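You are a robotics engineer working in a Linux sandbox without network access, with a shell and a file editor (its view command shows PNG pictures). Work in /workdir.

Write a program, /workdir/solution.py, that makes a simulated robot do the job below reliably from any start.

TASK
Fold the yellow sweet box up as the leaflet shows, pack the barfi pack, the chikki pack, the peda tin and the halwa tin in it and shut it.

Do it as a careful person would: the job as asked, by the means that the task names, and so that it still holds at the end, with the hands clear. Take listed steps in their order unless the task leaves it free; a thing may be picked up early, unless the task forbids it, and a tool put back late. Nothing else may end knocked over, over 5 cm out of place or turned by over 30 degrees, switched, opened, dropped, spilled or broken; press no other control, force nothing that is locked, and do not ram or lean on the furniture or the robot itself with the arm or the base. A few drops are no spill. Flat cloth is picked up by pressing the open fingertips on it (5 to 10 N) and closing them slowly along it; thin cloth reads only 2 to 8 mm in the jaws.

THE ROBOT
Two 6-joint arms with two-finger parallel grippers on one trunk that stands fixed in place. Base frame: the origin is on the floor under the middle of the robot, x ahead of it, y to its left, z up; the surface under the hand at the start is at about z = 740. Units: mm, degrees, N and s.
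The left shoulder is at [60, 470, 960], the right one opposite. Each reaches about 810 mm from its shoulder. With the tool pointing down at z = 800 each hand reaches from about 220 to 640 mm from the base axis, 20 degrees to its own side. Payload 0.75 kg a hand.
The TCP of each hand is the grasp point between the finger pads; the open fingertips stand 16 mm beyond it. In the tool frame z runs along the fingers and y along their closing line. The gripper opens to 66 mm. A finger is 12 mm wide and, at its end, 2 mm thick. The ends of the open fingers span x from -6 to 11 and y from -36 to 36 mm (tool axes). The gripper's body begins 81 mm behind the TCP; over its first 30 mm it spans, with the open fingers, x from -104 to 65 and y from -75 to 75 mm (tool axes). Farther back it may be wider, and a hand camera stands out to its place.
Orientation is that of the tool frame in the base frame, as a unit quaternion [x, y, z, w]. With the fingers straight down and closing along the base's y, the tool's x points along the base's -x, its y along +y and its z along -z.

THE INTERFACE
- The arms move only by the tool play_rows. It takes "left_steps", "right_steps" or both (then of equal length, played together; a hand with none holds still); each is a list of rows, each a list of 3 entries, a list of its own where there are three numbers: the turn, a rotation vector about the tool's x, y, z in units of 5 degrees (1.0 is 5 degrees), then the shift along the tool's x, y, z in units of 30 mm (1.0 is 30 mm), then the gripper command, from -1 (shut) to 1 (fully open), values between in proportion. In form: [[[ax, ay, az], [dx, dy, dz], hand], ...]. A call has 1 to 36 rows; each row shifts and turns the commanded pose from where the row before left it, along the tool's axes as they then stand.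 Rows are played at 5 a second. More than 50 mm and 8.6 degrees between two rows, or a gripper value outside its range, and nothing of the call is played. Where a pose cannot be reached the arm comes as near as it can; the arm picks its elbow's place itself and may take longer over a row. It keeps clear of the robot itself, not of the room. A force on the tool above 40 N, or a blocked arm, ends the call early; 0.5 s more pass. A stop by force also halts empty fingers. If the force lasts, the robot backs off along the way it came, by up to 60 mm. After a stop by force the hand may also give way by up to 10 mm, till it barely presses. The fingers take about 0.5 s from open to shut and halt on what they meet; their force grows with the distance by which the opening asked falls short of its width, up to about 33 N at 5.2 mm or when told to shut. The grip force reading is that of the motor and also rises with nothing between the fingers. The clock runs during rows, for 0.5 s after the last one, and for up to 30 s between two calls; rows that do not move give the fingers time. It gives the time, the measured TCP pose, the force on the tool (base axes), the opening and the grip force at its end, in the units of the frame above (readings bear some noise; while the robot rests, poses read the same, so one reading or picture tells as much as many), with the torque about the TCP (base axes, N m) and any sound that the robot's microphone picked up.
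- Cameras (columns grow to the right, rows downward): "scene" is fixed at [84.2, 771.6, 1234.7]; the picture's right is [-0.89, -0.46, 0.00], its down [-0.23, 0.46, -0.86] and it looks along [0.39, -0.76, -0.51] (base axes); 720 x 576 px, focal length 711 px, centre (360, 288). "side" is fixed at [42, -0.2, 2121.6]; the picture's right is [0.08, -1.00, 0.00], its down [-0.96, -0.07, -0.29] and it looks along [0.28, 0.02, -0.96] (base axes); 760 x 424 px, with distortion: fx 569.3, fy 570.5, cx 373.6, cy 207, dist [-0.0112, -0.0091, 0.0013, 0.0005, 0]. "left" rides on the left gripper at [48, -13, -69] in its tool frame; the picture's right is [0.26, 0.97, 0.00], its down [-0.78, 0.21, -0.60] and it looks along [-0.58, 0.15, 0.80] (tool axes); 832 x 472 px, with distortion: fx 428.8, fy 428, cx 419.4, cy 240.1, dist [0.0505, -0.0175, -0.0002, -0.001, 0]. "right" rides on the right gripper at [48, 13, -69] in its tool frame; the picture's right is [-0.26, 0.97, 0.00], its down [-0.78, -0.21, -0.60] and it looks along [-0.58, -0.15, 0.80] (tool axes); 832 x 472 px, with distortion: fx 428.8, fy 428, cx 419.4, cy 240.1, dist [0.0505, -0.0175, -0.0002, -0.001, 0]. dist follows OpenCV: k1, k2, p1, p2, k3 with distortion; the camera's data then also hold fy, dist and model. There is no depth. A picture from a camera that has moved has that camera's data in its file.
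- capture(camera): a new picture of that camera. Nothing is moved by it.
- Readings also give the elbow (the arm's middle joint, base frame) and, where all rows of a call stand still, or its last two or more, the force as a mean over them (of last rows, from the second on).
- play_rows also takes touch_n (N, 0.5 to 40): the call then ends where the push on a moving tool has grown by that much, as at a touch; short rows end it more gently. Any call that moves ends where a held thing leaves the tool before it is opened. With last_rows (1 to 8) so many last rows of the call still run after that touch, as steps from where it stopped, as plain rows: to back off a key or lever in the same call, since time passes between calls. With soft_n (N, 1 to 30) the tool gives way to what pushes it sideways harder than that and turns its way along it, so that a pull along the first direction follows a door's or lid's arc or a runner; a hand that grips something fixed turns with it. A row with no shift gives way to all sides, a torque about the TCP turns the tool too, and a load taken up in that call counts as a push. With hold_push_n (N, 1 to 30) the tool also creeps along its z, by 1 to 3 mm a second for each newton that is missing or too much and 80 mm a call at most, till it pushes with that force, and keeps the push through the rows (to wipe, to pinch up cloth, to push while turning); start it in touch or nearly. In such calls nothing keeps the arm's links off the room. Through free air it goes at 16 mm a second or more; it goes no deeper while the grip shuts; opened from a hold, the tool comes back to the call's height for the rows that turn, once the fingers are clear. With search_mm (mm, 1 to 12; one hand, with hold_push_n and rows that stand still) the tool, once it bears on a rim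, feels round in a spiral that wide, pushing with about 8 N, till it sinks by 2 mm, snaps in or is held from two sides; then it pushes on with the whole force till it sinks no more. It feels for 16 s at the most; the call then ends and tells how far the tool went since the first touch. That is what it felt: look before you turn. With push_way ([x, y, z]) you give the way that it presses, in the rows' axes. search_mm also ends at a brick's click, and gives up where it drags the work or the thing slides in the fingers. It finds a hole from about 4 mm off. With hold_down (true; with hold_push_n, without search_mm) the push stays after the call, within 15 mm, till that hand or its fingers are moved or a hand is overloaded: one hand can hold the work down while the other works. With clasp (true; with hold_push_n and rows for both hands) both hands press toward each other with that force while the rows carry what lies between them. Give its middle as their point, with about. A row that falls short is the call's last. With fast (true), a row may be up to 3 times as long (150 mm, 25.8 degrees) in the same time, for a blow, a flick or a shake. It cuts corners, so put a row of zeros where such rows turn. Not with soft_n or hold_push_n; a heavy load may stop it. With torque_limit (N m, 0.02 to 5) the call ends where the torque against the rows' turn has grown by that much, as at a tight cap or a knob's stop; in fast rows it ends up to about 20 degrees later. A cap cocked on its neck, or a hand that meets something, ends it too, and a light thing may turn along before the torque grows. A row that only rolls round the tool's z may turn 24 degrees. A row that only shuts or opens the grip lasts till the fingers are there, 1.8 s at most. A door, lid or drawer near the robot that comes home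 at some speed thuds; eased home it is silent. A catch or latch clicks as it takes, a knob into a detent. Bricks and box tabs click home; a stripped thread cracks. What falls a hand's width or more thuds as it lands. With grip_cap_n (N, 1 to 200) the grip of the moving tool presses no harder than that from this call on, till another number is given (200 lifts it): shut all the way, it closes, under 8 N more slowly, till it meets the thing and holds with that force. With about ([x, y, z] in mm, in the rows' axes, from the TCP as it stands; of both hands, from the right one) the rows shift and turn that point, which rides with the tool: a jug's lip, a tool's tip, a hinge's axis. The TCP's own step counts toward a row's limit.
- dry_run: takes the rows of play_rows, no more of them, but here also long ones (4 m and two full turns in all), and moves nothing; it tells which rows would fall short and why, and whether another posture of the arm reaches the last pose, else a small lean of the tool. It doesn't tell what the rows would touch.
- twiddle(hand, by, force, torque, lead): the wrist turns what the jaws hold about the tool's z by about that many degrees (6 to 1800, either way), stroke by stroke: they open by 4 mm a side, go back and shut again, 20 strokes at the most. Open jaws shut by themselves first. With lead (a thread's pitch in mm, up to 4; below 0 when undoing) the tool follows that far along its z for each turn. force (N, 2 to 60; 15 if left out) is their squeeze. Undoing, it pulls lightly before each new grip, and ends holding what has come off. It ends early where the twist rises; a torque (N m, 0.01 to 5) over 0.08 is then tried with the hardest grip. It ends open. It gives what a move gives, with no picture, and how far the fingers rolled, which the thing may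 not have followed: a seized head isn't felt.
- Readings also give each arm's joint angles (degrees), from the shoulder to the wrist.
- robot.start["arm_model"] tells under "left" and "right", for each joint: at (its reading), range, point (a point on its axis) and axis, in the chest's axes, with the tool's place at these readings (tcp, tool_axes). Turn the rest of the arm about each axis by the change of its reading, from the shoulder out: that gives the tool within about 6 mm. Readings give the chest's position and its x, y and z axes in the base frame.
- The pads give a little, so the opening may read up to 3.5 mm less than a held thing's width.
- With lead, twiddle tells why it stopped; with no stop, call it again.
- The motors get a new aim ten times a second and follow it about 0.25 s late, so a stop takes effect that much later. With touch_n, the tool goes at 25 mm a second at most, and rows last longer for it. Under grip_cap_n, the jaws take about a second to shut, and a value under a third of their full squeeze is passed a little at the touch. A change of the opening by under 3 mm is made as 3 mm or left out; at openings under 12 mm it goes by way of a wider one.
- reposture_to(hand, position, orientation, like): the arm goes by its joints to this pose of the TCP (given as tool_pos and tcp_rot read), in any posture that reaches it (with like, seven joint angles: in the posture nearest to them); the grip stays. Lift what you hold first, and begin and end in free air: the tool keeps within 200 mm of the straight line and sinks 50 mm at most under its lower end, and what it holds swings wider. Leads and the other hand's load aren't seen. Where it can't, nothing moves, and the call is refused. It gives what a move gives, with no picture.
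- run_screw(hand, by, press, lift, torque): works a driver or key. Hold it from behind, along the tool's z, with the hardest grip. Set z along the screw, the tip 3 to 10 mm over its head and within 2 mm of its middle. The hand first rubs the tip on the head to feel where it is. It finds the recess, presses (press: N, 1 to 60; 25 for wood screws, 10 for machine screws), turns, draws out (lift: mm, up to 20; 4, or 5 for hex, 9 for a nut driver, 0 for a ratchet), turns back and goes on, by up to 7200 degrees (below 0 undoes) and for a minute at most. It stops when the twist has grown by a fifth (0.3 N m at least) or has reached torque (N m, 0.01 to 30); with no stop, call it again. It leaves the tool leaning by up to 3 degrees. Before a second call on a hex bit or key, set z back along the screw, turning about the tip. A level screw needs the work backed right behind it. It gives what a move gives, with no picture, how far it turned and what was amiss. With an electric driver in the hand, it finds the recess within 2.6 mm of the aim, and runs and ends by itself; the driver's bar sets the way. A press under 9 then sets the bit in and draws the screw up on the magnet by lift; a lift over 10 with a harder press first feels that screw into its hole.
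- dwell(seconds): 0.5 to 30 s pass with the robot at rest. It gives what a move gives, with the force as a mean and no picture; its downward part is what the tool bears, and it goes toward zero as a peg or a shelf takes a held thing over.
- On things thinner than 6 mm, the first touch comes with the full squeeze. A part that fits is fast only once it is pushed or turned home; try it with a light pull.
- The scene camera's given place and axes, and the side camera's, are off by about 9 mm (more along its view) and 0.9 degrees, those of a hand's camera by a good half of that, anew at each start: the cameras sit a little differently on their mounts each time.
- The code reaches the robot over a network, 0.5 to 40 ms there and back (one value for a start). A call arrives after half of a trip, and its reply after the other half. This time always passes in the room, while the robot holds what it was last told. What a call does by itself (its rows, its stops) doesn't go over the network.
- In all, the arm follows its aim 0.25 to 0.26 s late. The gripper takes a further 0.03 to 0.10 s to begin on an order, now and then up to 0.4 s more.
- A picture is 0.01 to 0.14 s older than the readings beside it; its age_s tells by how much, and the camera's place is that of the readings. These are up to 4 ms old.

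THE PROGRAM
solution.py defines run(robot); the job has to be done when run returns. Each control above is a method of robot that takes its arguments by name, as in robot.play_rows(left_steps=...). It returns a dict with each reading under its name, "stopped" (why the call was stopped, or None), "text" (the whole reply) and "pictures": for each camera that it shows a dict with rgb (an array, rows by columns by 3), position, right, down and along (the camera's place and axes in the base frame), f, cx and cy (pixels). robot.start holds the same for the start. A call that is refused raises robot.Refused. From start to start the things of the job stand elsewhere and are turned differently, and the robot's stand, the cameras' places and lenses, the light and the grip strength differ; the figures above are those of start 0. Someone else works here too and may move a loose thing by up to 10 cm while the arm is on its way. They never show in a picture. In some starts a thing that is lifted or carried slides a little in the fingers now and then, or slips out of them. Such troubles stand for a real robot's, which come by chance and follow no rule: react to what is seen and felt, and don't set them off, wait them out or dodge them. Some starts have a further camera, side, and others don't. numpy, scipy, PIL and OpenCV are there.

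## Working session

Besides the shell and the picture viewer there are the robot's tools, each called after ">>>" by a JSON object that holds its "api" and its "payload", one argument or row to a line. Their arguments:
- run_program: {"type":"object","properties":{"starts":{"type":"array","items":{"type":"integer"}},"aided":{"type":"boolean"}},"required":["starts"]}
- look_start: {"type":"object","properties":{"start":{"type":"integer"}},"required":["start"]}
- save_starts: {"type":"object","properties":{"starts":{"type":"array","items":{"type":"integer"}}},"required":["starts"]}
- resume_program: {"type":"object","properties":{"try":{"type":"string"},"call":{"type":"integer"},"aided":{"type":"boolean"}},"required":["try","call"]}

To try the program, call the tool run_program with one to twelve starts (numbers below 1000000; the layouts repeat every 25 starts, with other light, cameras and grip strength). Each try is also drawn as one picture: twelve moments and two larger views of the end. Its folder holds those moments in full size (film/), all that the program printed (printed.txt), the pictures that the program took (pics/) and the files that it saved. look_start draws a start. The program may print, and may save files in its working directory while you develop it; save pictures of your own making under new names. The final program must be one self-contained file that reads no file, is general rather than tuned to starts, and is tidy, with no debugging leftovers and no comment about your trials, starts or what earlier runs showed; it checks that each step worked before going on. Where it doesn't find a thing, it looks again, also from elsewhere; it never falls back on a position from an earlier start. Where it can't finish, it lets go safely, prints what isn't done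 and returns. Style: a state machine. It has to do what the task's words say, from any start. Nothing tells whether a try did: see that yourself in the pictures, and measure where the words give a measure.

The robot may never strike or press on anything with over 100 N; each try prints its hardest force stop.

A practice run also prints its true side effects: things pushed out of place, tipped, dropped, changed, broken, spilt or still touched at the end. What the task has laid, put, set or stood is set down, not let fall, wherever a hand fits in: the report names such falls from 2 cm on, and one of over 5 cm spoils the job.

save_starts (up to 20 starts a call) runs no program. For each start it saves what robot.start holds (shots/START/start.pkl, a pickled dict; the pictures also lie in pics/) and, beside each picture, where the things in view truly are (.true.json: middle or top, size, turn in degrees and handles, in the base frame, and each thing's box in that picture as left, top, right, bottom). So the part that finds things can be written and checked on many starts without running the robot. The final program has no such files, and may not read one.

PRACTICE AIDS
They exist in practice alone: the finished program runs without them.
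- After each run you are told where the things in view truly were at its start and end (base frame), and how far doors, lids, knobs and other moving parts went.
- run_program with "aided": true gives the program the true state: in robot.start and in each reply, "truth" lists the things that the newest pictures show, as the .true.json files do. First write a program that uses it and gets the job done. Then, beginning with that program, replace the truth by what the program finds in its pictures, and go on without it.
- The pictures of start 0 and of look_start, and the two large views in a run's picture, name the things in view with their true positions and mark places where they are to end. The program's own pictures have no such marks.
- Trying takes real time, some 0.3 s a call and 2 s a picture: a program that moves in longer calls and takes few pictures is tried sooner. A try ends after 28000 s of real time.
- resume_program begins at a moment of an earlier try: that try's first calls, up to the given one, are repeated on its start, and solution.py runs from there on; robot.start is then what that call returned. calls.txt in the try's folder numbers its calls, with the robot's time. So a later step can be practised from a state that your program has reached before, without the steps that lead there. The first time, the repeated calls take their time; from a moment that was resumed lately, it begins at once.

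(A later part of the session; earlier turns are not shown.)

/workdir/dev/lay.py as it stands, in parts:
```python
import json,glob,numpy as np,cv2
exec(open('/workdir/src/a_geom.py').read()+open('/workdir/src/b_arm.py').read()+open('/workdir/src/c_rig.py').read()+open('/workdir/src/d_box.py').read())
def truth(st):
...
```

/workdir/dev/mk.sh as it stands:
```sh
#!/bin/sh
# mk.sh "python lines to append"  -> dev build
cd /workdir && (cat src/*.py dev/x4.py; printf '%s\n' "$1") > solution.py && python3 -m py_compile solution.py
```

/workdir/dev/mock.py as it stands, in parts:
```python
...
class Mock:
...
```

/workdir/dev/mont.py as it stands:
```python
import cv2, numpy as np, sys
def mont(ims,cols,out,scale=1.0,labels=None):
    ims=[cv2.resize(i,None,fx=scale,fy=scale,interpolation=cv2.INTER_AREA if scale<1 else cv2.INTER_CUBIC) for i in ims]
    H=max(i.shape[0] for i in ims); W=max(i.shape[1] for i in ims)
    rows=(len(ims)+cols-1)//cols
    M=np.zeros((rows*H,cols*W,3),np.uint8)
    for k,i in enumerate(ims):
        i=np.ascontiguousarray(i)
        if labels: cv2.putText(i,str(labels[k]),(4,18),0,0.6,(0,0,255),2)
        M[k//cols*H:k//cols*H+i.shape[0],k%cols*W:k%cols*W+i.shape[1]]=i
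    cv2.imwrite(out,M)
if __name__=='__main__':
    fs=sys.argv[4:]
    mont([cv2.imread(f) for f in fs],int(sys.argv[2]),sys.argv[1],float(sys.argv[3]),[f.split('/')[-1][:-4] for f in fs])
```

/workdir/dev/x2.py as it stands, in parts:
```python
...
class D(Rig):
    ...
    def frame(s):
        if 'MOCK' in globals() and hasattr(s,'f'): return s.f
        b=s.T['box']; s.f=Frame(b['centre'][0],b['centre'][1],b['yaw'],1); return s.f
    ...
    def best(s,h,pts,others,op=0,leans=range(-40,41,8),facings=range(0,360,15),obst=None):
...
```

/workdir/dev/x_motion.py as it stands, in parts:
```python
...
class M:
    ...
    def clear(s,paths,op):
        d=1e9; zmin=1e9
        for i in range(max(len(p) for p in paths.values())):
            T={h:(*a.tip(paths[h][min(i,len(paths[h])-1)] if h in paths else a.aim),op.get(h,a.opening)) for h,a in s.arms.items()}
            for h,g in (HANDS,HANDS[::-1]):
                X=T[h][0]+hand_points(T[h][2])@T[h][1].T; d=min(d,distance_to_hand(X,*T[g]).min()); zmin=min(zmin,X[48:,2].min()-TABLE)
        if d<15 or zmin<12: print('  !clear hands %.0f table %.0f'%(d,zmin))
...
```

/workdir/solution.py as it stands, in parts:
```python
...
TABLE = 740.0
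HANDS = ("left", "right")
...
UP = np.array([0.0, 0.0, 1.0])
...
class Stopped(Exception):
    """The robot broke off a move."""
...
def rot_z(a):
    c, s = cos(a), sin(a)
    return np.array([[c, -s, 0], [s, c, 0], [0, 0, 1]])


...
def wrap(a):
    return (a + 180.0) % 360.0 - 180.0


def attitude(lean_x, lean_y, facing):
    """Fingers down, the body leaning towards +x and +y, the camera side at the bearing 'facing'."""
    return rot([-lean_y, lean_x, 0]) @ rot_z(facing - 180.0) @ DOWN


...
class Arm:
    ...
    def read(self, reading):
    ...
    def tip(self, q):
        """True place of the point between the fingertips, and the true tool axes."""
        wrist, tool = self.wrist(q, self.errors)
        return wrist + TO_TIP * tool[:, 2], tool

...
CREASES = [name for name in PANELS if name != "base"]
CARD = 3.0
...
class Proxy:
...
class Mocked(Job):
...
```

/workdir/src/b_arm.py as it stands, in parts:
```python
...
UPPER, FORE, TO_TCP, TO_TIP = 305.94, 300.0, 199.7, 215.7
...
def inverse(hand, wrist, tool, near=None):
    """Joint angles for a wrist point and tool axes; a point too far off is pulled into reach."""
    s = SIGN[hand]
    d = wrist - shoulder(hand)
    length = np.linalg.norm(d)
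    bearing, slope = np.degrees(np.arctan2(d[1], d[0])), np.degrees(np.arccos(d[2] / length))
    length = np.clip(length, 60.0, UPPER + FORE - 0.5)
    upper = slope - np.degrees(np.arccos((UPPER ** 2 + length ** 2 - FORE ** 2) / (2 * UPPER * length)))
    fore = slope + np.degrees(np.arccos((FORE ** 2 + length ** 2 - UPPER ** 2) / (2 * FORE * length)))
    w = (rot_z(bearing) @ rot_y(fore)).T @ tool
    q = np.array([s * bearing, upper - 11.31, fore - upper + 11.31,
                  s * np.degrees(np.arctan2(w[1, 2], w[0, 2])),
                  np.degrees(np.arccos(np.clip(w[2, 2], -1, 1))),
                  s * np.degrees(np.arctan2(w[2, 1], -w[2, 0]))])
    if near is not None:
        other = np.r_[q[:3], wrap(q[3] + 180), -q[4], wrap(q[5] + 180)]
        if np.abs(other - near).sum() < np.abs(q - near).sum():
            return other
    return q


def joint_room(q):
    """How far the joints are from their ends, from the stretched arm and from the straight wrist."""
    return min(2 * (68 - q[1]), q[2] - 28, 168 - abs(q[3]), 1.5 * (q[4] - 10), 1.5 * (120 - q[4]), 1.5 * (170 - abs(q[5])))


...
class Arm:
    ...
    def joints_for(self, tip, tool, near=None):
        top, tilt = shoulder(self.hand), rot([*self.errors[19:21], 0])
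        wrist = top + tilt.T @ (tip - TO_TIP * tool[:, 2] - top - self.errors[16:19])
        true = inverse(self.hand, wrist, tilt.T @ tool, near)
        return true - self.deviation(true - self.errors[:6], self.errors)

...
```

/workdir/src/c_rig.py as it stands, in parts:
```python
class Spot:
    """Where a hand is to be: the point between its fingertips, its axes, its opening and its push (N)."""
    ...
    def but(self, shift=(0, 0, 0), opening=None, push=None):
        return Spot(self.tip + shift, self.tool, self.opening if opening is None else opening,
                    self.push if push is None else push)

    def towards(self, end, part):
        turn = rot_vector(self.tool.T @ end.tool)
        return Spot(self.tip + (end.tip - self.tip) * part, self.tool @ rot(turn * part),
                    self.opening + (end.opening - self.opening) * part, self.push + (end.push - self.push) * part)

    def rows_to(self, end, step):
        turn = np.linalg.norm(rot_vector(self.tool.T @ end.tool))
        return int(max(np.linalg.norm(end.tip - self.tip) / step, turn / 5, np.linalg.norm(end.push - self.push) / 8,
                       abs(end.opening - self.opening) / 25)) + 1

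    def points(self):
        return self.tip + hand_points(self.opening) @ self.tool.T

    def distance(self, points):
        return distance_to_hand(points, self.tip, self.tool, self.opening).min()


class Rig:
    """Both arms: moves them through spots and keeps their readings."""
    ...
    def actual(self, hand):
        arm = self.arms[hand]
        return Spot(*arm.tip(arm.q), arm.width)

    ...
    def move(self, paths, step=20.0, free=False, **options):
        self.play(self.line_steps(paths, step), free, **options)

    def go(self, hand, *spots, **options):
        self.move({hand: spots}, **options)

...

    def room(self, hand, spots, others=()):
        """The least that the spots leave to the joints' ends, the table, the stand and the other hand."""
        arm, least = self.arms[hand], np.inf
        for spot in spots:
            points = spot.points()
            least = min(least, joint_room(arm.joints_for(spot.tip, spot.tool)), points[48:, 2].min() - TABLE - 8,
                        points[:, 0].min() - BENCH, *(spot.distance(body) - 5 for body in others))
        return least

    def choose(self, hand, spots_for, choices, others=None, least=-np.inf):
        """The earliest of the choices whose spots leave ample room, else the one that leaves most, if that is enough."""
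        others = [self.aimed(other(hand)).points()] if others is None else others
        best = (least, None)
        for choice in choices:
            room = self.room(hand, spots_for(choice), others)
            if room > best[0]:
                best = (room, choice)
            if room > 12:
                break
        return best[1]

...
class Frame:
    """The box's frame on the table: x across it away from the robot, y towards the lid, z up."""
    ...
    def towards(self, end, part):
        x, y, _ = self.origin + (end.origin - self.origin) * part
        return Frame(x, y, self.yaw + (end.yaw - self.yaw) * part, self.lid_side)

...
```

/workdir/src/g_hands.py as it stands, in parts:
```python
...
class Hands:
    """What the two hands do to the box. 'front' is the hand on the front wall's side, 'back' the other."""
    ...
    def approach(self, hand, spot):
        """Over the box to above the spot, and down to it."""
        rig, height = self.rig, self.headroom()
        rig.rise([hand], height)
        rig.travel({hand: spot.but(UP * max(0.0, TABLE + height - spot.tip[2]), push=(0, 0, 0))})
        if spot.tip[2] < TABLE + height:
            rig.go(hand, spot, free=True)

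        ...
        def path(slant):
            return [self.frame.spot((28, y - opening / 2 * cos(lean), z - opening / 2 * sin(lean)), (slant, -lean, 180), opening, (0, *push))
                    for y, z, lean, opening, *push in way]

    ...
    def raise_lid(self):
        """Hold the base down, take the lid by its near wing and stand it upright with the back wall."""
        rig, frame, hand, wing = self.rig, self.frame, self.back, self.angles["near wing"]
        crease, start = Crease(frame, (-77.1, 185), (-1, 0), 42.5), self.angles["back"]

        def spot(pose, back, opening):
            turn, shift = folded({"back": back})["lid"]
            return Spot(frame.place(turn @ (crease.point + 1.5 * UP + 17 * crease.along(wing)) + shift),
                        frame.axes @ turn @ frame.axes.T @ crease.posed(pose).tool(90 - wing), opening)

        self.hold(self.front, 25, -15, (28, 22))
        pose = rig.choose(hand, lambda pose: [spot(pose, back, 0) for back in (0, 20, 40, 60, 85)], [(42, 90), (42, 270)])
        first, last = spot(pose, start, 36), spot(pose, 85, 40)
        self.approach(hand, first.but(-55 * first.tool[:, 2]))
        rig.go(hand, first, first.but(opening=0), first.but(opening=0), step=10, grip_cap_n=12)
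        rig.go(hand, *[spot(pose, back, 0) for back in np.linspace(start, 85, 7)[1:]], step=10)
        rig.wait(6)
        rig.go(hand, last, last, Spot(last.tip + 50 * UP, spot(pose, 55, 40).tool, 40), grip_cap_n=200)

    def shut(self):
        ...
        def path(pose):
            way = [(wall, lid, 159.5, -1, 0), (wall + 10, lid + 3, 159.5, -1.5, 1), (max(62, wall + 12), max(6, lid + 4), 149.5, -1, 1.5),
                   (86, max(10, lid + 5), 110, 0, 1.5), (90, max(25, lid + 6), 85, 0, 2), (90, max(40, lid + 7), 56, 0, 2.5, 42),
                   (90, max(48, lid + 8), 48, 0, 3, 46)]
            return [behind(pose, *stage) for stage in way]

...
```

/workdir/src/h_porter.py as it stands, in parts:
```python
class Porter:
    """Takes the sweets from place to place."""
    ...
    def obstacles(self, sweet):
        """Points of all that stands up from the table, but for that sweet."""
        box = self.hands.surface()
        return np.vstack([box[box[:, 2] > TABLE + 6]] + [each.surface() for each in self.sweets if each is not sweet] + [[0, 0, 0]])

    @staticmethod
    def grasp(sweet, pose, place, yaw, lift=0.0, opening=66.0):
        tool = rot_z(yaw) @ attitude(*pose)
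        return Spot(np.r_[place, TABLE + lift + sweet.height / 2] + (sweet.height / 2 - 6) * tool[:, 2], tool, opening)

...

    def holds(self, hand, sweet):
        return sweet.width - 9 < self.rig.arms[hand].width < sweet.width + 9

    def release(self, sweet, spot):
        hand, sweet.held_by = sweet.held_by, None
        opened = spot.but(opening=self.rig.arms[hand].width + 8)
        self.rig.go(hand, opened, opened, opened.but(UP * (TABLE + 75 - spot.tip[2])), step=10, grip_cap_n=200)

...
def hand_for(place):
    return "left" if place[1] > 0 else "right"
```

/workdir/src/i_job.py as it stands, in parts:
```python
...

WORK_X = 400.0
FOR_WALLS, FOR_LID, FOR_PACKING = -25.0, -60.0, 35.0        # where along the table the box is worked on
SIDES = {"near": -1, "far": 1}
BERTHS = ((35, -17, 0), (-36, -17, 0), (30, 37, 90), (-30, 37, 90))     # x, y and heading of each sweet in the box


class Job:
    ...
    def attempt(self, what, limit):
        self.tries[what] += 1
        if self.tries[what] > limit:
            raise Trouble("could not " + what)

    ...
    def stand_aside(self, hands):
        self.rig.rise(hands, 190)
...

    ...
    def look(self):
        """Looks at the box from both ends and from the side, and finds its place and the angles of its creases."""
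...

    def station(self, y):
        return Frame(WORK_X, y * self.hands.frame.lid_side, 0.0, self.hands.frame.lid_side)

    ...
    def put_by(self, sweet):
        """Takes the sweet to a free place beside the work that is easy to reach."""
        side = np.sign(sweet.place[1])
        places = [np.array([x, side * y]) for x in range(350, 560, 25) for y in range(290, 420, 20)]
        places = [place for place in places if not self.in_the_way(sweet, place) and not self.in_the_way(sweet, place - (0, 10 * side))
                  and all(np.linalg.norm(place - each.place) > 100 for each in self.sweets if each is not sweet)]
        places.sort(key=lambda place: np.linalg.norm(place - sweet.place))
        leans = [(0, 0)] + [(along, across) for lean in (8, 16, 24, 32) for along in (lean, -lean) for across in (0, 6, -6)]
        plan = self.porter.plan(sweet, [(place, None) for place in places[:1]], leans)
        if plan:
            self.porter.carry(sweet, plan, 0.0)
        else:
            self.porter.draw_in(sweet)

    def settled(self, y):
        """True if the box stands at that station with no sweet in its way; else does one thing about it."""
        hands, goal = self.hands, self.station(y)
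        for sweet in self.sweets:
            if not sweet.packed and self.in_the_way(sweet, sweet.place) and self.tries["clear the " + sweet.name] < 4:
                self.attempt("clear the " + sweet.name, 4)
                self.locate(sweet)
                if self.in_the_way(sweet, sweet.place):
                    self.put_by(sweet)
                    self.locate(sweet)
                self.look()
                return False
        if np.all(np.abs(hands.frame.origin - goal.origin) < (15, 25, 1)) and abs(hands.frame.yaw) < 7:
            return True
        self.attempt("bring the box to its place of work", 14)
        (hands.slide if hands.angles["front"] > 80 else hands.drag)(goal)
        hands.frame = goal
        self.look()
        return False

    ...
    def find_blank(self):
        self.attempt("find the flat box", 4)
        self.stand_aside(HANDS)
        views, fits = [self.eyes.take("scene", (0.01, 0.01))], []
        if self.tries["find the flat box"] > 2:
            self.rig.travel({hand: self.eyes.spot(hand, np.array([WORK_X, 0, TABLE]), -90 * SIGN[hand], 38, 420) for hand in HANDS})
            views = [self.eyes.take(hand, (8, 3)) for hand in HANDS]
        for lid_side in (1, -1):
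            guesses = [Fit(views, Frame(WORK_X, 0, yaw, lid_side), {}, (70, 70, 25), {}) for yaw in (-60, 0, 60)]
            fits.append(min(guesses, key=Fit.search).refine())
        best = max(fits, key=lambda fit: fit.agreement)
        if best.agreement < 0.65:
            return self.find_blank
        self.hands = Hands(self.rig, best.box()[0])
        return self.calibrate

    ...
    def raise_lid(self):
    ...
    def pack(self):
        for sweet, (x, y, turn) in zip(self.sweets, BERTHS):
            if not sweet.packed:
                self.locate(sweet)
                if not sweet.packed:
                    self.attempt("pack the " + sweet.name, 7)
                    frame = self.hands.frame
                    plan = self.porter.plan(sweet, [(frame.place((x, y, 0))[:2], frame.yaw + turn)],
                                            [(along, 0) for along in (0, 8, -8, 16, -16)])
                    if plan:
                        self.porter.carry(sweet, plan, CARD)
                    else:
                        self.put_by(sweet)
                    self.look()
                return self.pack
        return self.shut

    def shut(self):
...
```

```bash
cd /workdir; cat > /tmp/dbg.txt <<'EOF'
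_plan=Porter.plan
def plan(s,sweet,goals,leans):
    r=_plan(s,sweet,goals,leans)
    if r is None and goals[0][1] is not None:
        h=hand_for(sweet.place); arm=s.rig.arms[h]; ob=s.obstacles(sweet)
        print(sweet.name,sweet.place,sweet.yaw,goals, s.hands.angles)
        for yaw in ([90,270] if sweet.round else [sweet.yaw,sweet.yaw+180]):
          for facing in (180,0):
            pose=(0,0,facing); goal=goals[0]
            start, end = s.grasp(sweet, pose, sweet.place, yaw, 170), s.grasp(sweet, pose, *goal, 170)
            sp=[s.grasp(sweet, pose, sweet.place, yaw, lift) for lift in (0, 40, 90)] + [s.grasp(sweet, pose, *goal, 70, sweet.width)] + [start.towards(end, part) for part in np.linspace(0, 1, 9)]
            print(yaw,facing,'J',np.array([joint_room(arm.joints_for(x.tip,x.tool)) for x in sp]).round(),'D',np.array([x.distance(ob) for x in sp]).round())
        raise Done
    return r
Porter.plan=plan
EOF
sh dev/mk.sh "$(cat /tmp/dbg.txt)"; python3 dev/mock.py 4; python3 dev/mock.py 1
```

```text
  !call 21 hands 220 table 45 margin 16 x 151 leaflet 249 work find_blank travel
pick put_by peda tin [536. 279.] [475. 390.]
  !call 251 hands 12 table 44 margin -2 x 254 leaflet 119 work raise_lid raise_lid
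  !call 253 hands 12 table 46 margin -2 x 254 leaflet 119 work raise_lid raise_lid
  !call 254 hands -16 table 46 margin 29 x 254 leaflet 119 raise_lid look rise
  !call 255 hands -12 table 152 margin 33 x 259 leaflet 196 raise_lid look travel
barfi pack [ 377. -422.] -134.0 [(array([435.,  18.]), 0.0)] {'front': 90, 'top': 90, 'inner': 90, 'back': 30, 'lid': 2, 'flap': 58, 'far side': 88, 'far front ear': 86, 'far back ear': 86, 'far wing': 95, 'near side': 88, 'near front ear': 86, 'near back ear': 86, 'near wing': 95}
-134.0 180 J [ 32.  41.  41. -12.  41.  53.  66.  71.  62.  49.  33.   7. -12.] D [ 45.  59.  93.  33. 165. 175. 200. 235. 191. 149. 126. 126. 124.]
-134.0 0 J [ 32.  43.  58. -12.  81.  82.  79.  71.  62.  49.  33.   7. -12.] D [ 45.  59.  93.  33. 165. 175. 200. 235. 191. 149. 126. 126. 124.]
46.0 180 J [ 32.  43.  58. -12.  81.  82.  79.  71.  62.  49.  33.   7. -12.] D [ 45.  59.  93.  33. 165. 174. 196. 224. 180. 145. 125. 126. 124.]
46.0 0 J [ 32.  41.  41. -12.  41.  19.  -1. -10.   7.  23.  33.   7. -12.] D [ 45.  59.  93.  33. 165. 174. 196. 224. 180. 145. 125. 126. 124.]
until 257
pick put_by peda tin [383. 247.] [350. 290.]
  !call 249 hands 12 table 44 margin -2 x 254 leaflet 119 work raise_lid raise_lid
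  !call 251 hands 12 table 46 margin -2 x 254 leaflet 119 work raise_lid raise_lid
  !call 252 hands -16 table 46 margin 29 x 254 leaflet 119 raise_lid look rise
  !call 253 hands -12 table 152 margin 33 x 259 leaflet 195 raise_lid look travel
  !call 274 hands 385 table 80 margin 26 x 322 leaflet -32 pack carry approach
  !call 275 hands 396 table 80 margin 31 x 322 leaflet -32 work pack carry
  !call 276 hands 49 table 98 margin 28 x 298 leaflet -22 work pack carry
peda tin [350. 290.] 31.0 [(array([430., -72.]), 90.0)] {'front': 90, 'top': 90, 'inner': 90, 'back': 30, 'lid': 2, 'flap': 58, 'far side': 88, 'far front ear': 86, 'far back ear': 86, 'far wing': 95, 'near side': 88, 'near front ear': 86, 'near back ear': 86, 'near wing': 95}
90 180 J [ 36.  46.  60. -12.  72.  65.  58.  53.  46.  30.   4. -12. -12.] D [ 59.  71. 100.  35. 168. 173. 188. 166. 140. 125. 124. 127. 125.]
90 0 J [ 36.  46.  60. -12.  82.  77.  69.  58.  46.  30.   4. -12. -12.] D [ 59.  71. 100.  35. 168. 173. 188. 166. 140. 125. 124. 127. 125.]
270 180 J [ 36.  46.  60. -12.  82.  77.  69.  58.  46.  26.  -4. -12. -12.] D [ 59.  71. 100.  35. 168. 178. 182. 149. 129. 123. 124. 127. 125.]
270 0 J [ 36.  46.  60. -12.  72.  77.  69.  58.  46.  30.   4. -12. -12.] D [ 59.  71. 100.  35. 168. 178. 182. 149. 129. 123. 124. 127. 125.]
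until 286
```

```bash
cd /workdir; ls runs | tail -8; tail -30 runs/060*/printed.txt | cut -c1-250; cat dev/e19.py | head -80
```

```text
053_start4
054_start4
055_start4
056_start4
057_start4
058_start4
059_start4
060_start4
268 holder r e[-2 -1 -3] F[ 3  3 12] w0 g17 box[0 0 1] y0 t0 bw=27 llw=93 lfe=90 lbe=89 lf=59 fw=90 rlw=97 wt=83 iw=96 rfe=90 rbe=85 ls=90 rs=90
pick (0, 180)
273 k l e[-1 -2  1] F[-2  1  4] w66 g0 r e[-2 -1 -3] F[ 2  2 13] w0 g17 box[0 0 1] y0 t0 lid=37 bw=90 rbe=90
275 astride l e[-1 -3  1] F[ 0 -1  6] w66 g0 r e[-2 -1 -3] F[ 1  1 13] w0 g17 box[0 0 1] y0 t0 lid=46
278 63 l e[ 0  0 -1] F[-5  6  5] w56 g0 box[0 0 1] y0 t0 lid=58
saved astride after call 278
281 tuck l e[ 0  0 -1] F[-4  5  4] w56 g0 r e[-1  1  0] F[-5 -7  3] w0 g18 box[0 0 1] y0 t0 lf=111
283 71 l e[0 2 0] F[ 1  1 -2] w56 g1 r e[-3  3  2] F[ 1 -1  3] w0 g18 box[0 0 1] y0 t0 lid=66
285 79 l e[0 2 0] F[-5  6  5] w53 g0 r e[-1  1  1] F[ 0 -2  2] w0 g17 box[0 0 1] y0 t0 lid=77 bw=88 lf=104
287 away l e[ 0  2 -1] F[-5  5  5] w53 g0 box[0 0 1] y0 t0 lid=79 lf=95
289 press l e[-2  2 -4] F[-4  4  4] w50 g1 box[0 0 1] y0 t0 lid=95
291 press l e[-1  3 -4] F[ 5 -3 14] w51 g2 box[0 0 1] y0 t0
294 off l e[-2  0  0] F[ 6 -7 -5] w64 g0 box[0 0 1] y0 t0
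297 end  box[0 0 1] y0 t0 lf=85
RESUME='/workdir/runs/049_start4/prised2.pkl'
def run(robot):
    m=D(robot); H=m.H
    H.hold(R,0,140,leans=(28,22,34))
    for sx,name in ((-1,'left lid wing'),(1,'right lid wing')):
        H.fold(L,Crease(H.frame,(sx*77.1,208),(sx,0),42.5),m.now(name),154,(10,15,20,25),8,5); m.look(); m.tell(name,L)
    m.save('wings')
    H.fold(L,Crease(H.frame,(0,255.6),(0,1),42.2),m.now('lid flap'),112,(0,-8,8,-16,16),3); m.look(); m.tell('flap',L)
    H.park(L); m.rise(R,85)
    slide(m,Frame(380,35,0,1)); m.look(); m.tell('look'); m.save('flap')
    raise_lid(m,m.now('left lid wing',88)); H.approach(L,Spot((390,260,TABLE+170),DOWN,66),170); H.park(R); m.look(); m.tell('raised'); m.save('raised')
    pack(m,R,'barfi pack',(35,-17),True); pack(m,R,'chikki pack',(-36,-17),True); H.park(R)
    pack(m,L,'peda tin',(30,37),False); pack(m,L,'halwa tin',(-30,37),False); H.approach(L,Spot((390,260,TABLE+170),DOWN,66),170); m.look(); m.tell('packed'); m.save('packed')
    shut2(m,m.now('back wall',30),m.now('lid',0),m.now('lid flap',59))
```

```bash
cd /workdir; python3 - <<'EOF'
import json,glob,numpy as np
for st in range(25):
    T={}
    for f in glob.glob(f'shots/{st}/pics/*.true.json'):
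        for t in json.load(open(f))['things']: T[t['name']]=t
    if st==0:
        for n,t in T.items():
            if 'yellow' not in n: print(n,{k:v for k,v in t.items() if k not in('name',)})
    o=[(n[:6],[int(x) for x in t['centre'][:2]]) for n,t in T.items() if 'yellow' not in n and 'leaf' not in n]
    L=[t for n,t in T.items() if 'leaf' in n]
    print(st,[( [int(x) for x in t['centre']],t.get('size'),t.get('yaw'),t.get('tilt')) for t in L],o)
EOF
```

```text
barfi pack {'centre': [463.0, -405.0, 751.0], 'size': [62.0, 44.0, 22.0], 'yaw': -125.0, 'tilt': 0, 'foot_top_z': [740.0, 762.0]}
chikki pack {'centre': [467.0, -297.0, 750.0], 'size': [62.0, 40.0, 20.0], 'yaw': -106.0, 'tilt': 0, 'foot_top_z': [740.0, 760.0]}
peda tin {'centre': [728.0, 275.0, 751.0], 'size': [50.0, 50.0, 22.0], 'yaw': 142.0, 'tilt': 0, 'foot_top_z': [740.0, 762.0], 'box': [414, 382, 453, 422]}
halwa tin {'centre': [440.0, 388.0, 751.0], 'size': [50.0, 50.0, 22.0], 'yaw': -7.0, 'tilt': 0, 'foot_top_z': [740.0, 762.0]}
0 [] [('barfi ', [463, -405]), ('chikki', [467, -297]), ('peda t', [728, 275]), ('halwa ', [440, 388])]
1 [] [('barfi ', [406, -399]), ('chikki', [589, -343]), ('peda t', [383, 247]), ('halwa ', [471, 318])]
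2 [] [('barfi ', [458, -296]), ('chikki', [691, -195]), ('peda t', [585, 444]), ('halwa ', [490, 383])]
3 [] [('barfi ', [414, -290]), ('chikki', [588, -298]), ('peda t', [430, 362]), ('halwa ', [621, 384])]
4 [] [('barfi ', [377, -422]), ('chikki', [495, -452]), ('peda t', [536, 279]), ('halwa ', [580, 379])]
5 [] [('barfi ', [331, -398]), ('chikki', [494, -306]), ('peda t', [520, 356]), ('halwa ', [342, 288])]
6 [] [('barfi ', [431, -435]), ('chikki', [326, -334]), ('peda t', [360, 347]), ('halwa ', [334, 253])]
7 [] [('barfi ', [273, -371]), ('chikki', [479, -457]), ('peda t', [383, 248]), ('halwa ', [255, 262])]
8 [] [('barfi ', [489, -401]), ('chikki', [600, -330]), ('peda t', [649, 301]), ('halwa ', [472, 346])]
9 [] [('barfi ', [644, -427]), ('chikki', [443, -365]), ('peda t', [435, 243]), ('halwa ', [590, 332])]
10 [] [('barfi ', [447, -443]), ('chikki', [638, -434]), ('peda t', [523, 320]), ('halwa ', [334, 274])]
11 [] [('barfi ', [383, -371]), ('chikki', [621, -398]), ('peda t', [543, 289]), ('halwa ', [659, 149])]
12 [] [('barfi ', [507, -298]), ('chikki', [494, -445]), ('peda t', [468, 346]), ('halwa ', [276, 226])]
13 [] [('barfi ', [348, -486]), ('chikki', [358, -345]), ('peda t', [390, 305]), ('halwa ', [698, 348])]
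14 [] [('barfi ', [323, -366]), ('chikki', [641, -400]), ('peda t', [493, 300]), ('halwa ', [421, 371])]
15 [] [('barfi ', [260, -327]), ('chikki', [498, -320]), ('peda t', [269, 257]), ('halwa ', [280, 412])]
16 [] [('barfi ', [351, -310]), ('chikki', [459, -300]), ('peda t', [421, 297]), ('halwa ', [599, 259])]
17 [] [('barfi ', [412, -322]), ('chikki', [653, -400]), ('peda t', [543, 407]), ('halwa ', [585, 283])]
18 [] [('barfi ', [417, -397]), ('chikki', [536, -305]), ('peda t', [474, 358]), ('halwa ', [597, 394])]
19 [] [('barfi ', [378, -393]), ('chikki', [384, -482]), ('peda t', [494, 317]), ('halwa ', [378, 230])]
20 [] [('barfi ', [351, -342]), ('chikki', [542, -381]), ('peda t', [412, 337]), ('halwa ', [623, 347])]
21 [] [('barfi ', [404, -307]), ('chikki', [509, -328]), ('peda t', [336, 309]), ('halwa ', [435, 345])]
22 [] [('barfi ', [353, -371]), ('chikki', [470, -476]), ('peda t', [383, 290]), ('halwa ', [601, 261])]
23 [] [('barfi ', [401, -352]), ('chikki', [495, -313]), ('peda t', [483, 292]), ('halwa ', [294, 324])]
24 [] [('barfi ', [534, -425]), ('chikki', [413, -314]), ('peda t', [403, 358]), ('halwa ', [282, 283])]
```

```bash
cd /workdir; ls shots/1/pics shots/11/pics; python3 dev/mont.py v/m.png 3 0.62 shots/1/pics/000_scene.png shots/11/pics/000_scene.png shots/2/pics/000_scene.png shots/0/pics/000_scene.png shots/8/pics/000_scene.png shots/17/pics/000_scene.png
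```

```text
shots/1/pics:
000_left.json
000_left.png
000_left.true.json
000_right.json
000_right.png
000_right.true.json
000_scene.json
000_scene.png
000_scene.true.json
000_side.json
000_side.png
000_side.true.json

shots/11/pics:
000_left.json
000_left.png
000_left.true.json
000_right.json
000_right.png
000_right.true.json
000_scene.json
000_scene.png
000_scene.true.json
000_side.json
000_side.png
000_side.true.json
```

View /workdir/v/m.png

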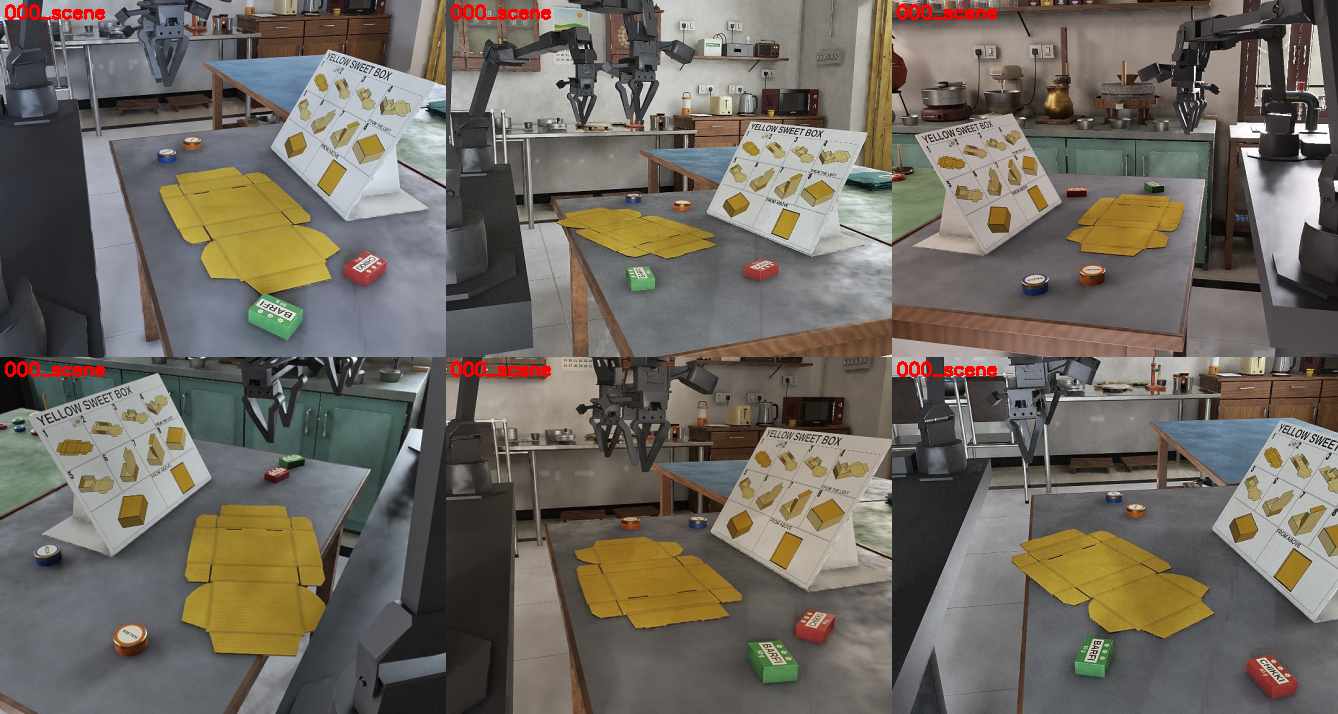

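```bash
cd /workdir; python3 - <<'EOF'
import re
p='src/h_porter.py'; s=open(p).read()
a=s.index('    def plan('); b=s.index('    def holds(')
s=s[:a]+'''    def plan(self, sweet, goals, leans, floor):
        """The hand's spots for taking the sweet and for leaving it at one of the goals (place and heading); or None."""
        obstacles = self.obstacles(sweet)

        def ends(choice):
            pose, yaw, goal = choice
            return self.grasp(sweet, pose, sweet.place, yaw), self.grasp(sweet, pose, *goal, floor)

        def spots(choice):
            start, end = ends(choice)
            yield from (start.but(UP * lift, 66) for lift in (0, 40, 90))
            yield end.but(UP * 70)
            yield from self.route(sweet, start, end, obstacles)

        yaws = range(0, 360, 30) if sweet.round else (sweet.yaw, sweet.yaw + 180)
        choices = [((along, across, facing), yaw, (place, yaw if turned is None else turned)) for along, across in leans
                   for place, turned in goals for yaw in sorted(yaws, key=lambda yaw: abs(wrap(yaw - (turned or 0))))
                   for facing in (180, 0)]
        choice = self.rig.choose(hand_for(sweet.place), spots, choices, [obstacles], 0.0)
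        return choice and (*ends(choice), choice[2][0], choice[2][1] - choice[1])

    @staticmethod
    def route(sweet, start, end, obstacles):
        """Spots along which the held sweet goes from above its start to above its end, no higher than it must."""
        count = start.rows_to(end, 25.0) + 1
        spots, lifts = [start.towards(end, part) for part in np.linspace(0, 1, count)], []
        for spot in spots:
            away = np.linalg.norm(obstacles[:, :2] - spot.tip[:2], axis=1)
            lift = np.max(obstacles[away < sweet.radius + 12, 2] - TABLE + 12, initial=18)
            while spot.but(lift * UP).distance(np.vstack([obstacles[away < 200], [0, 0, 0]])) < 10:
                lift += 10
            lifts.append(lift)
        return [spot.but(max(lifts[max(k - 1, 0):k + 2]) * UP) for k, spot in enumerate(spots)]

    def carry(self, sweet, plan):
        """Picks the sweet up and sets it down as planned."""
        rig, hand, (start, end, place, turn) = self.rig, hand_for(sweet.place), plan
        self.hands.approach(hand, start.but(opening=66))
        if rig.actual(hand).tip[2] > start.tip[2] + 7:
            raise Stopped("the fingers came down on something")
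        rig.go(hand, start.but(opening=0), start.but(opening=0), grip_cap_n=12)
        if not self.holds(hand, sweet):
            raise Stopped("the fingers missed the " + sweet.name)
        end = end.but(UP * (rig.actual(hand).tip[2] - start.tip[2]))
        sweet.held_by = hand
        rig.go(hand, *[spot.but(opening=0) for spot in self.route(sweet, start, end, self.obstacles(sweet))], step=26, free=True)
        if not self.holds(hand, sweet):
            raise Stopped("the " + sweet.name + " slipped out")
        sweet.place, sweet.yaw = place, sweet.yaw + turn
        rig.go(hand, end.but(14 * UP, 0), step=12, free=True)
        rig.go(hand, end.but(opening=0), end.but(opening=0, push=-2.5 * UP), step=4)
        self.release(sweet, end)

'''+s[b:]
s=s.replace('''    def grasp(sweet, pose, place, yaw, lift=0.0, opening=66.0):
        tool = rot_z(yaw) @ attitude(*pose)
        return Spot(np.r_[place, TABLE + lift + sweet.height / 2] + (sweet.height / 2 - 6) * tool[:, 2], tool, opening)''','''    def grasp(sweet, pose, place, yaw, floor=0.0):
        tool = rot_z(yaw) @ attitude(*pose)
        return Spot(np.r_[place, TABLE + floor + sweet.height / 2] + (sweet.height / 2 - 6) * tool[:, 2], tool, sweet.width)''')
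open(p,'w').write(s)

p='src/c_rig.py'; s=open(p).read()
s=s.replace('''    def room(self, hand, spots, others=()):
        """The least that the spots leave to the joints' ends, the table, the stand and the other hand."""''','''    def room(self, hand, spots, others=(), enough=-np.inf):
        """The least that the spots leave to the joints' ends, the table, the stand and the other things."""''')
s=s.replace('''*(spot.distance(body) - 5 for body in others))
        return least''','''*(spot.distance(body) - 5 for body in others))
            if least <= enough:
                break
        return least''')
s=s.replace("room = self.room(hand, spots_for(choice), others)","room = self.room(hand, spots_for(choice), others, best[0])")
open(p,'w').write(s)

p='src/i_job.py'; s=open(p).read()
s=s.replace("for place in places[:1]], leans)","for place in places[:1]], leans, 0.0)").replace("self.porter.carry(sweet, plan, 0.0)","self.porter.carry(sweet, plan)")
s=s.replace("[(along, 0) for along in (0, 8, -8, 16, -16)])","[(along, 0) for along in (0, 8, -8, 16, -16, 24, -24)], CARD)").replace("self.porter.carry(sweet, plan, CARD)","self.porter.carry(sweet, plan)")
s=s.replace('''BERTHS = ((35, -17, 0), (-36, -17, 0), (30, 37, 90), (-30, 37, 90))     # x, y and heading of each sweet in the box
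''','''# x, y and heading of each sweet in the box, by the lid's side: the packs go to the right, the tins to the left
BERTHS = {1: ((35, -17, 0), (-36, -17, 0), (30, 37, 90), (-30, 37, 90)),
          -1: ((35, 36, 0), (-36, 36, 0), (30, -19, 90), (-30, -19, 90))}
''').replace("zip(self.sweets, BERTHS)","zip(self.sweets, BERTHS[self.hands.frame.lid_side])")
open(p,'w').write(s)

p='src/g_hands.py'; s=open(p).read()
s=s.replace('''        rig.go(hand, last, last, Spot(last.tip + 50 * UP, spot(pose, 55, 40).tool, 40), grip_cap_n=200)
''','''        away = Spot(last.tip + 50 * UP, spot(pose, 55, 40).tool, 40)
        rig.go(hand, last, last, away, Spot(away.tip + frame.axes @ (0, 130, 0), spot(pose, 20, 40).tool, 40), grip_cap_n=200)
''')
open(p,'w').write(s)
EOF
cat > dev/scan.py <<'EOF'
import sys; sys.path.insert(0,'/workdir/dev'); from mock import *
os.chdir('/tmp'); G={}; exec(open('/workdir/solution.py').read(),G); G['MOCK']=True; globals().update({k:v for k,v in G.items() if k not in('__name__','__builtins__')})
import traceback
M={}
def play(s,steps,free=False,**o):
    d=mg=1e9; wq=None
    for i in range(max(len(p) for p in steps.values())):
        T={}
        for h,a in s.arms.items():
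            q,op,_=steps[h][min(i,len(steps[h])-1)] if h in steps else (a.aim,a.opening,0)
            T[h]=Spot(*a.tip(q),op)
            if joint_room(q)<mg: mg=joint_room(q); wq=(h[0],q.round())
        for h,g in (HANDS,HANDS[::-1]): d=min(d,T[g].distance(T[h].points()))
    m=M.setdefault(STAGE,[1e9,1e9,None]); m[0]=min(m[0],d)
    if mg<m[1]: m[1]=mg; m[2]=wq
    G['_play'](s,steps,False,**o)
    for h in steps: s.arms[h].q=s.arms[h].aim.copy()
Rig.play=play
for ls in (1,-1):
  for x,y in eval(sys.argv[1]):
    job=Mocked(Proxy(Mock(5,G))); G['JOB']=job; M.clear(); STAGE='x'; job.eyes.take=lambda *a:None
    job.stand_aside(HANDS); job.hands=H=Hands(job.rig,Frame(x,y*ls,0,ls)); job.porter=P=Porter(H,job.sweets); P.holds=lambda *a:True
    for w,p in zip(job.sweets,((400,-370),(500,-330),(500,330),(400,350))): w.place=np.array(p,float); w.yaw=30
    H.angles.update({n:90 for n in CREASES}); H.angles.update(back=0,lid=0,flap=58); H.angles['near wing']=95
    job.look(); STAGE='raise'; H.raise_lid(); H.angles.update(back=30,lid=2); job.look(); out=[]
    for w,(bx,by,t) in zip(job.sweets,BERTHS[ls]):
        STAGE=w.name[:3]; pl=P.plan(w,[(H.frame.place((bx,by,0))[:2],t)],[(a,0) for a in (0,8,-8,16,-16,24,-24)],CARD)
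        if pl: P.carry(w,pl); job.look(); out.append(round(np.degrees(np.arccos(-pl[0].tool[2,2]))))
        else: out.append(None)
    STAGE='shut'; H.shut(); H.angles.update(back=90,lid=90,flap=90); job.look()
    print(ls,x,y,out,' '.join('%s %.0f/%.0f%s'%(k,m[0],m[1],m[2] if m[1]<5 else '') for k,m in M.items() if k!='x'))
EOF
sh dev/mk.sh ""; time python3 dev/scan.py "[(x,y) for x in (370,385,400) for y in (0,18,35)]"
```

```text
1 370 0 [0, 0, 0, 0] raise 11/-19('l', array([ 66.,  71.,  16., -17., 133., -27.])) bar 187/3('r', array([53., 52., 31., -0., 98., 53.])) chi 190/29 ped 97/17 hal 102/34 shut 7/31
1 370 18 [8, 0, 0, 0] raise 12/-4('l', array([ 65.,  61.,  37., -16., 123., -24.])) bar 187/6 chi 190/21 ped 97/25 hal 102/36 shut 7/32
1 370 35 [8, 0, 0, 0] raise 12/4('l', array([ 64.,  55.,  48., -15., 117., -23.])) bar 187/-12('r', array([ 57.,  59.,  16.,  -7., 100.,  56.])) chi 190/11 ped 97/31 hal 102/38 shut 7/32
1 385 0 [0, 0, 0, 0] raise 8/-19('l', array([ 64.,  71.,  16., -18., 132., -28.])) bar 187/-12('r', array([ 52.,  59.,  16.,   0., 105.,  52.])) chi 190/25 ped 97/11 hal 102/31 shut 7/34
1 385 18 [8, 0, 0, 0] raise 12/-8('l', array([ 64.,  64.,  30., -17., 125., -26.])) bar 187/-4('r', array([55., 55., 24., -7., 96., 54.])) chi 190/16 ped 97/20 hal 102/37 shut 7/34
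1 385 35 [16, 0, 8, 0] raise 12/1('l', array([ 63.,  58.,  43., -17., 119., -25.])) bar 187/1('r', array([  58.,   53.,   29.,  -14.,   89., -123.])) chi 190/5('r', array([59., 50., 33.,  0., 97., 59.])) ped 74/36 hal 102/39 shut 7/34
1 400 0 [8, 0, 0, 0] raise 5/-18('l', array([ 63.,  71.,  16., -19., 132., -30.])) bar 187/3('r', array([53., 52., 31., -6., 93., 52.])) chi 190/20 ped 97/3('l', array([ 49.,  52.,  31.,  -0.,  98., 139.])) hal 102/27 shut 7/36
1 400 18 [16, 0, 0, 0] raise 12/-15('l', array([ 62.,  70.,  19., -20., 130., -30.])) bar 187/7 chi 190/11 ped 97/14 hal 102/34 shut 7/35
1 400 35 [16, 0, 8, 0] raise 12/-2('l', array([ 62.,  60.,  38., -18., 121., -27.])) bar 187/-12('r', array([  56.,   60.,   16.,  -11.,   96., -122.])) chi 190/-5('r', array([ 58.,  55.,  23.,   0., 101.,  58.])) ped 108/32 hal 102/39 shut 7/29
-1 370 0 [0, 0, 0, 0] raise 11/-19('r', array([ 66.,  71.,  16., -17., 133., -27.])) bar 87/15 chi 94/36 ped 198/7 hal 200/28 shut 7/31
-1 370 18 [0, 0, 0, 0] raise 12/-4('r', array([ 65.,  61.,  37., -16., 123., -24.])) bar 87/23 chi 94/41 ped 198/-12('l', array([ 54.,  59.,  16.,   0., 105., 144.])) hal 200/20 shut 7/32
-1 370 35 [0, 24, 8, 0] raise 12/4('r', array([ 64.,  55.,  48., -15., 117., -23.])) bar 87/29 chi 87/19 ped 208/3('l', array([ 53.,  51.,  31.,   5.,  91., 144.])) hal 200/10 shut 7/32
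-1 385 0 [0, 0, 0, 0] raise 8/-19('r', array([ 64.,  71.,  16., -18., 132., -28.])) bar 87/8 chi 94/32 ped 198/-3('l', array([ 52.,  54.,  25.,  -0., 101., 142.])) hal 200/24 shut 7/34
-1 385 18 [0, 16, 8, 0] raise 12/-8('r', array([ 64.,  64.,  30., -17., 125., -26.])) bar 87/18 chi 94/23 ped 208/7 hal 200/15 shut 7/34
-1 385 35 [0, 24, 8, 0] raise 12/1('r', array([ 63.,  58.,  43., -17., 119., -25.])) bar 87/25 chi 87/19 ped 208/-11('l', array([ 52.,  59.,  17.,   5.,  98., 143.])) hal 200/4('l', array([ 59.,  51.,  32.,  -0.,  97., 149.])) shut 7/34
-1 400 0 [0, 0, 8, 0] raise 5/-18('r', array([ 63.,  71.,  16., -19., 132., -30.])) bar 87/-2('r', array([ 49.,  54.,  26.,  -0., 100.,  49.])) chi 94/28 ped 208/11 hal 200/19 shut 7/36
-1 400 18 [0, 16, 8, 0] raise 12/-15('r', array([ 62.,  70.,  19., -20., 130., -30.])) bar 87/11 chi 94/23 ped 208/-3('l', array([ 50.,  55.,  25.,   5.,  94., 141.])) hal 200/9 shut 7/35
-1 400 35 [0, 24, 16, 0] raise 12/-2('r', array([ 62.,  60.,  38., -18., 121., -27.])) bar 87/19 chi 87/5 ped 219/9 hal 200/-8('l', array([ 57.,  57.,  20.,   0., 103., 147.])) shut 7/29
real	0m27.175s
user	0m27.291s
sys	0m0.059s
```

```bash
cd /workdir; python3 - <<'EOF'
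p='src/b_arm.py'; s=open(p).read()
s=s.replace("length = np.clip(length, 60.0, UPPER + FORE - 0.5)","length = np.clip(length, 60.0, UPPER + FORE - 4)")
open(p,'w').write(s)
p='src/c_rig.py'; s=open(p).read()
s=s.replace("def choose(self, hand, spots_for, choices, others=None, least=-np.inf):","def choose(self, hand, spots_for, choices, others=None, least=-np.inf, ample=12.0):").replace("if room > 12:","if room > ample:")
open(p,'w').write(s)
p='src/h_porter.py'; s=open(p).read()
s=s.replace("spots, choices, [obstacles], 0.0)","spots, choices, [obstacles], 0.0, 4.9)")
open(p,'w').write(s)
p='src/g_hands.py'; s=open(p).read()
s=s.replace("[(42, 90), (42, 270)])","[(48, 90), (48, 270)])")
open(p,'w').write(s)
p='src/i_job.py'; s=open(p).read()
s=s.replace('''WORK_X = 400.0
FOR_WALLS, FOR_LID, FOR_PACKING = -25.0, -60.0, 35.0        # where along the table the box is worked on
''','''MIDDLE = np.array([400.0, 0.0, TABLE])
FOR_WALLS, FOR_LID, FOR_PACKING = (400, -25), (400, -60), (375, 18)     # where the box is worked on: x, and y towards the lid
''')
s=s.replace('''    def station(self, y):
        return Frame(WORK_X, y * self.hands.frame.lid_side, 0.0, self.hands.frame.lid_side)''','''    def station(self, place):
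        return Frame(place[0], place[1] * self.hands.frame.lid_side, 0.0, self.hands.frame.lid_side)''')
s=s.replace("def settled(self, y):","def settled(self, station):").replace("hands, goal = self.hands, self.station(y)","hands, goal = self.hands, self.station(station)")
s=s.replace('''        if np.all(np.abs(hands.frame.origin - goal.origin) < (15, 25, 1)) and abs(hands.frame.yaw) < 7:
            return True
        self.attempt("bring the box to its place of work", 14)
        (hands.slide if hands.angles["front"] > 80 else hands.drag)(goal)''','''        move, slack = (hands.slide, (10, 10, 4)) if hands.angles["front"] > 80 else (hands.drag, (15, 25, 7))
        if np.all(np.abs([*(hands.frame.origin - goal.origin)[:2], hands.frame.yaw]) < slack):
            return True
        self.attempt("bring the box to its place of work", 14)
        move(goal)''')
s=s.replace("np.array([WORK_X, 0, TABLE])","MIDDLE").replace("Frame(WORK_X, 0, yaw, lid_side)","Frame(*MIDDLE[:2], yaw, lid_side)")
open(p,'w').write(s)
EOF
grep -n WORK_X src/*; sh dev/mk.sh ""; time python3 dev/scan.py "[(x,y) for x in (365,375,385) for y in (8,18,28)]"
```

```text
1 365 8 [0, 0, 0, 0] raise 24/6 bar 187/-1('r', array([ 54.,  54.,  27.,   0., 100.,  54.])) chi 190/27 ped 97/23 hal 102/34 shut 7/31
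1 365 18 [0, 0, 0, 0] raise 24/11 bar 187/-4('r', array([54., 57., 24.,  0., 99., 54.])) chi 190/22 ped 97/27 hal 102/35 shut 7/31
1 365 28 [0, 0, 0, 0] raise 24/14 bar 187/-4('r', array([55., 60., 24., -0., 95., 55.])) chi 190/17 ped 97/30 hal 102/36 shut 7/31
1 375 8 [0, 0, 0, 0] raise 24/4('l', array([ 64.,  58.,  39., -13., 117., -23.])) bar 187/-4('r', array([ 53.,  55.,  24.,   0., 101.,  53.])) chi 190/24 ped 97/19 hal 102/36 shut 7/32
1 375 18 [0, 0, 0, 0] raise 24/9 bar 187/-4('r', array([53., 58., 24.,  0., 97., 53.])) chi 190/19 ped 97/24 hal 102/37 shut 7/33
1 375 28 [8, 0, 0, 0] raise 24/13 bar 187/-4('r', array([56., 55., 24., -7., 96., 55.])) chi 190/14 ped 97/27 hal 102/38 shut 7/33
1 385 8 [0, 0, 0, 0] raise 24/2('l', array([ 64.,  60.,  36., -14., 119., -25.])) bar 187/-4('r', array([52., 58., 24., -0., 97., 52.])) chi 190/21 ped 97/15 hal 102/34 shut 7/34
1 385 18 [8, 0, 0, 0] raise 24/7 bar 187/-4('r', array([55., 55., 24., -7., 96., 54.])) chi 190/16 ped 97/20 hal 102/37 shut 7/34
1 385 28 [8, 0, 0, 0] raise 24/11 bar 187/-4('r', array([55., 57., 24., -7., 94., 55.])) chi 190/10 ped 97/24 hal 102/39 shut 7/34
-1 365 8 [0, 0, 0, 0] raise 24/6 bar 87/21 chi 94/39 ped 198/4('l', array([ 54.,  51.,  32.,  -0.,  97., 144.])) hal 200/26 shut 7/31
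-1 365 18 [0, 0, 0, 0] raise 24/11 bar 87/25 chi 94/42 ped 198/-4('l', array([ 54.,  55.,  24.,  -0., 101., 144.])) hal 200/21 shut 7/31
-1 365 28 [0, 0, 0, 0] raise 24/14 bar 87/28 chi 94/45 ped 198/-4('l', array([ 55.,  58.,  24.,   0.,  97., 145.])) hal 200/16 shut 7/31
-1 375 8 [0, 0, 0, 0] raise 24/4('r', array([ 64.,  58.,  39., -13., 117., -23.])) bar 87/17 chi 94/37 ped 198/-3('l', array([ 53.,  55.,  25.,  -0., 101., 143.])) hal 200/23 shut 7/32
-1 375 18 [0, 0, 0, 0] raise 24/9 bar 87/21 chi 94/40 ped 198/-4('l', array([ 54.,  57.,  24.,   0.,  99., 144.])) hal 200/18 shut 7/33
-1 375 28 [0, 0, 0, 0] raise 24/13 bar 87/25 chi 94/43 ped 198/-4('l', array([ 54.,  60.,  24.,  -0.,  95., 144.])) hal 200/13 shut 7/33
-1 385 8 [0, 0, 0, 0] raise 24/2('r', array([ 64.,  60.,  36., -14., 119., -25.])) bar 87/13 chi 94/35 ped 198/-4('l', array([ 52.,  57.,  24.,   0.,  99., 142.])) hal 200/20 shut 7/34
-1 385 18 [0, 0, 0, 0] raise 24/7 bar 87/18 chi 94/38 ped 198/-4('l', array([ 53.,  58.,  24.,   0.,  97., 143.])) hal 200/15 shut 7/34
-1 385 28 [0, 24, 8, 0] raise 24/11 bar 87/22 chi 87/19 ped 208/-1('l', array([ 52.,  53.,  27.,   5.,  93., 142.])) hal 200/9 shut 7/34
real	0m26.696s
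user	0m26.797s
sys	0m0.072s
```

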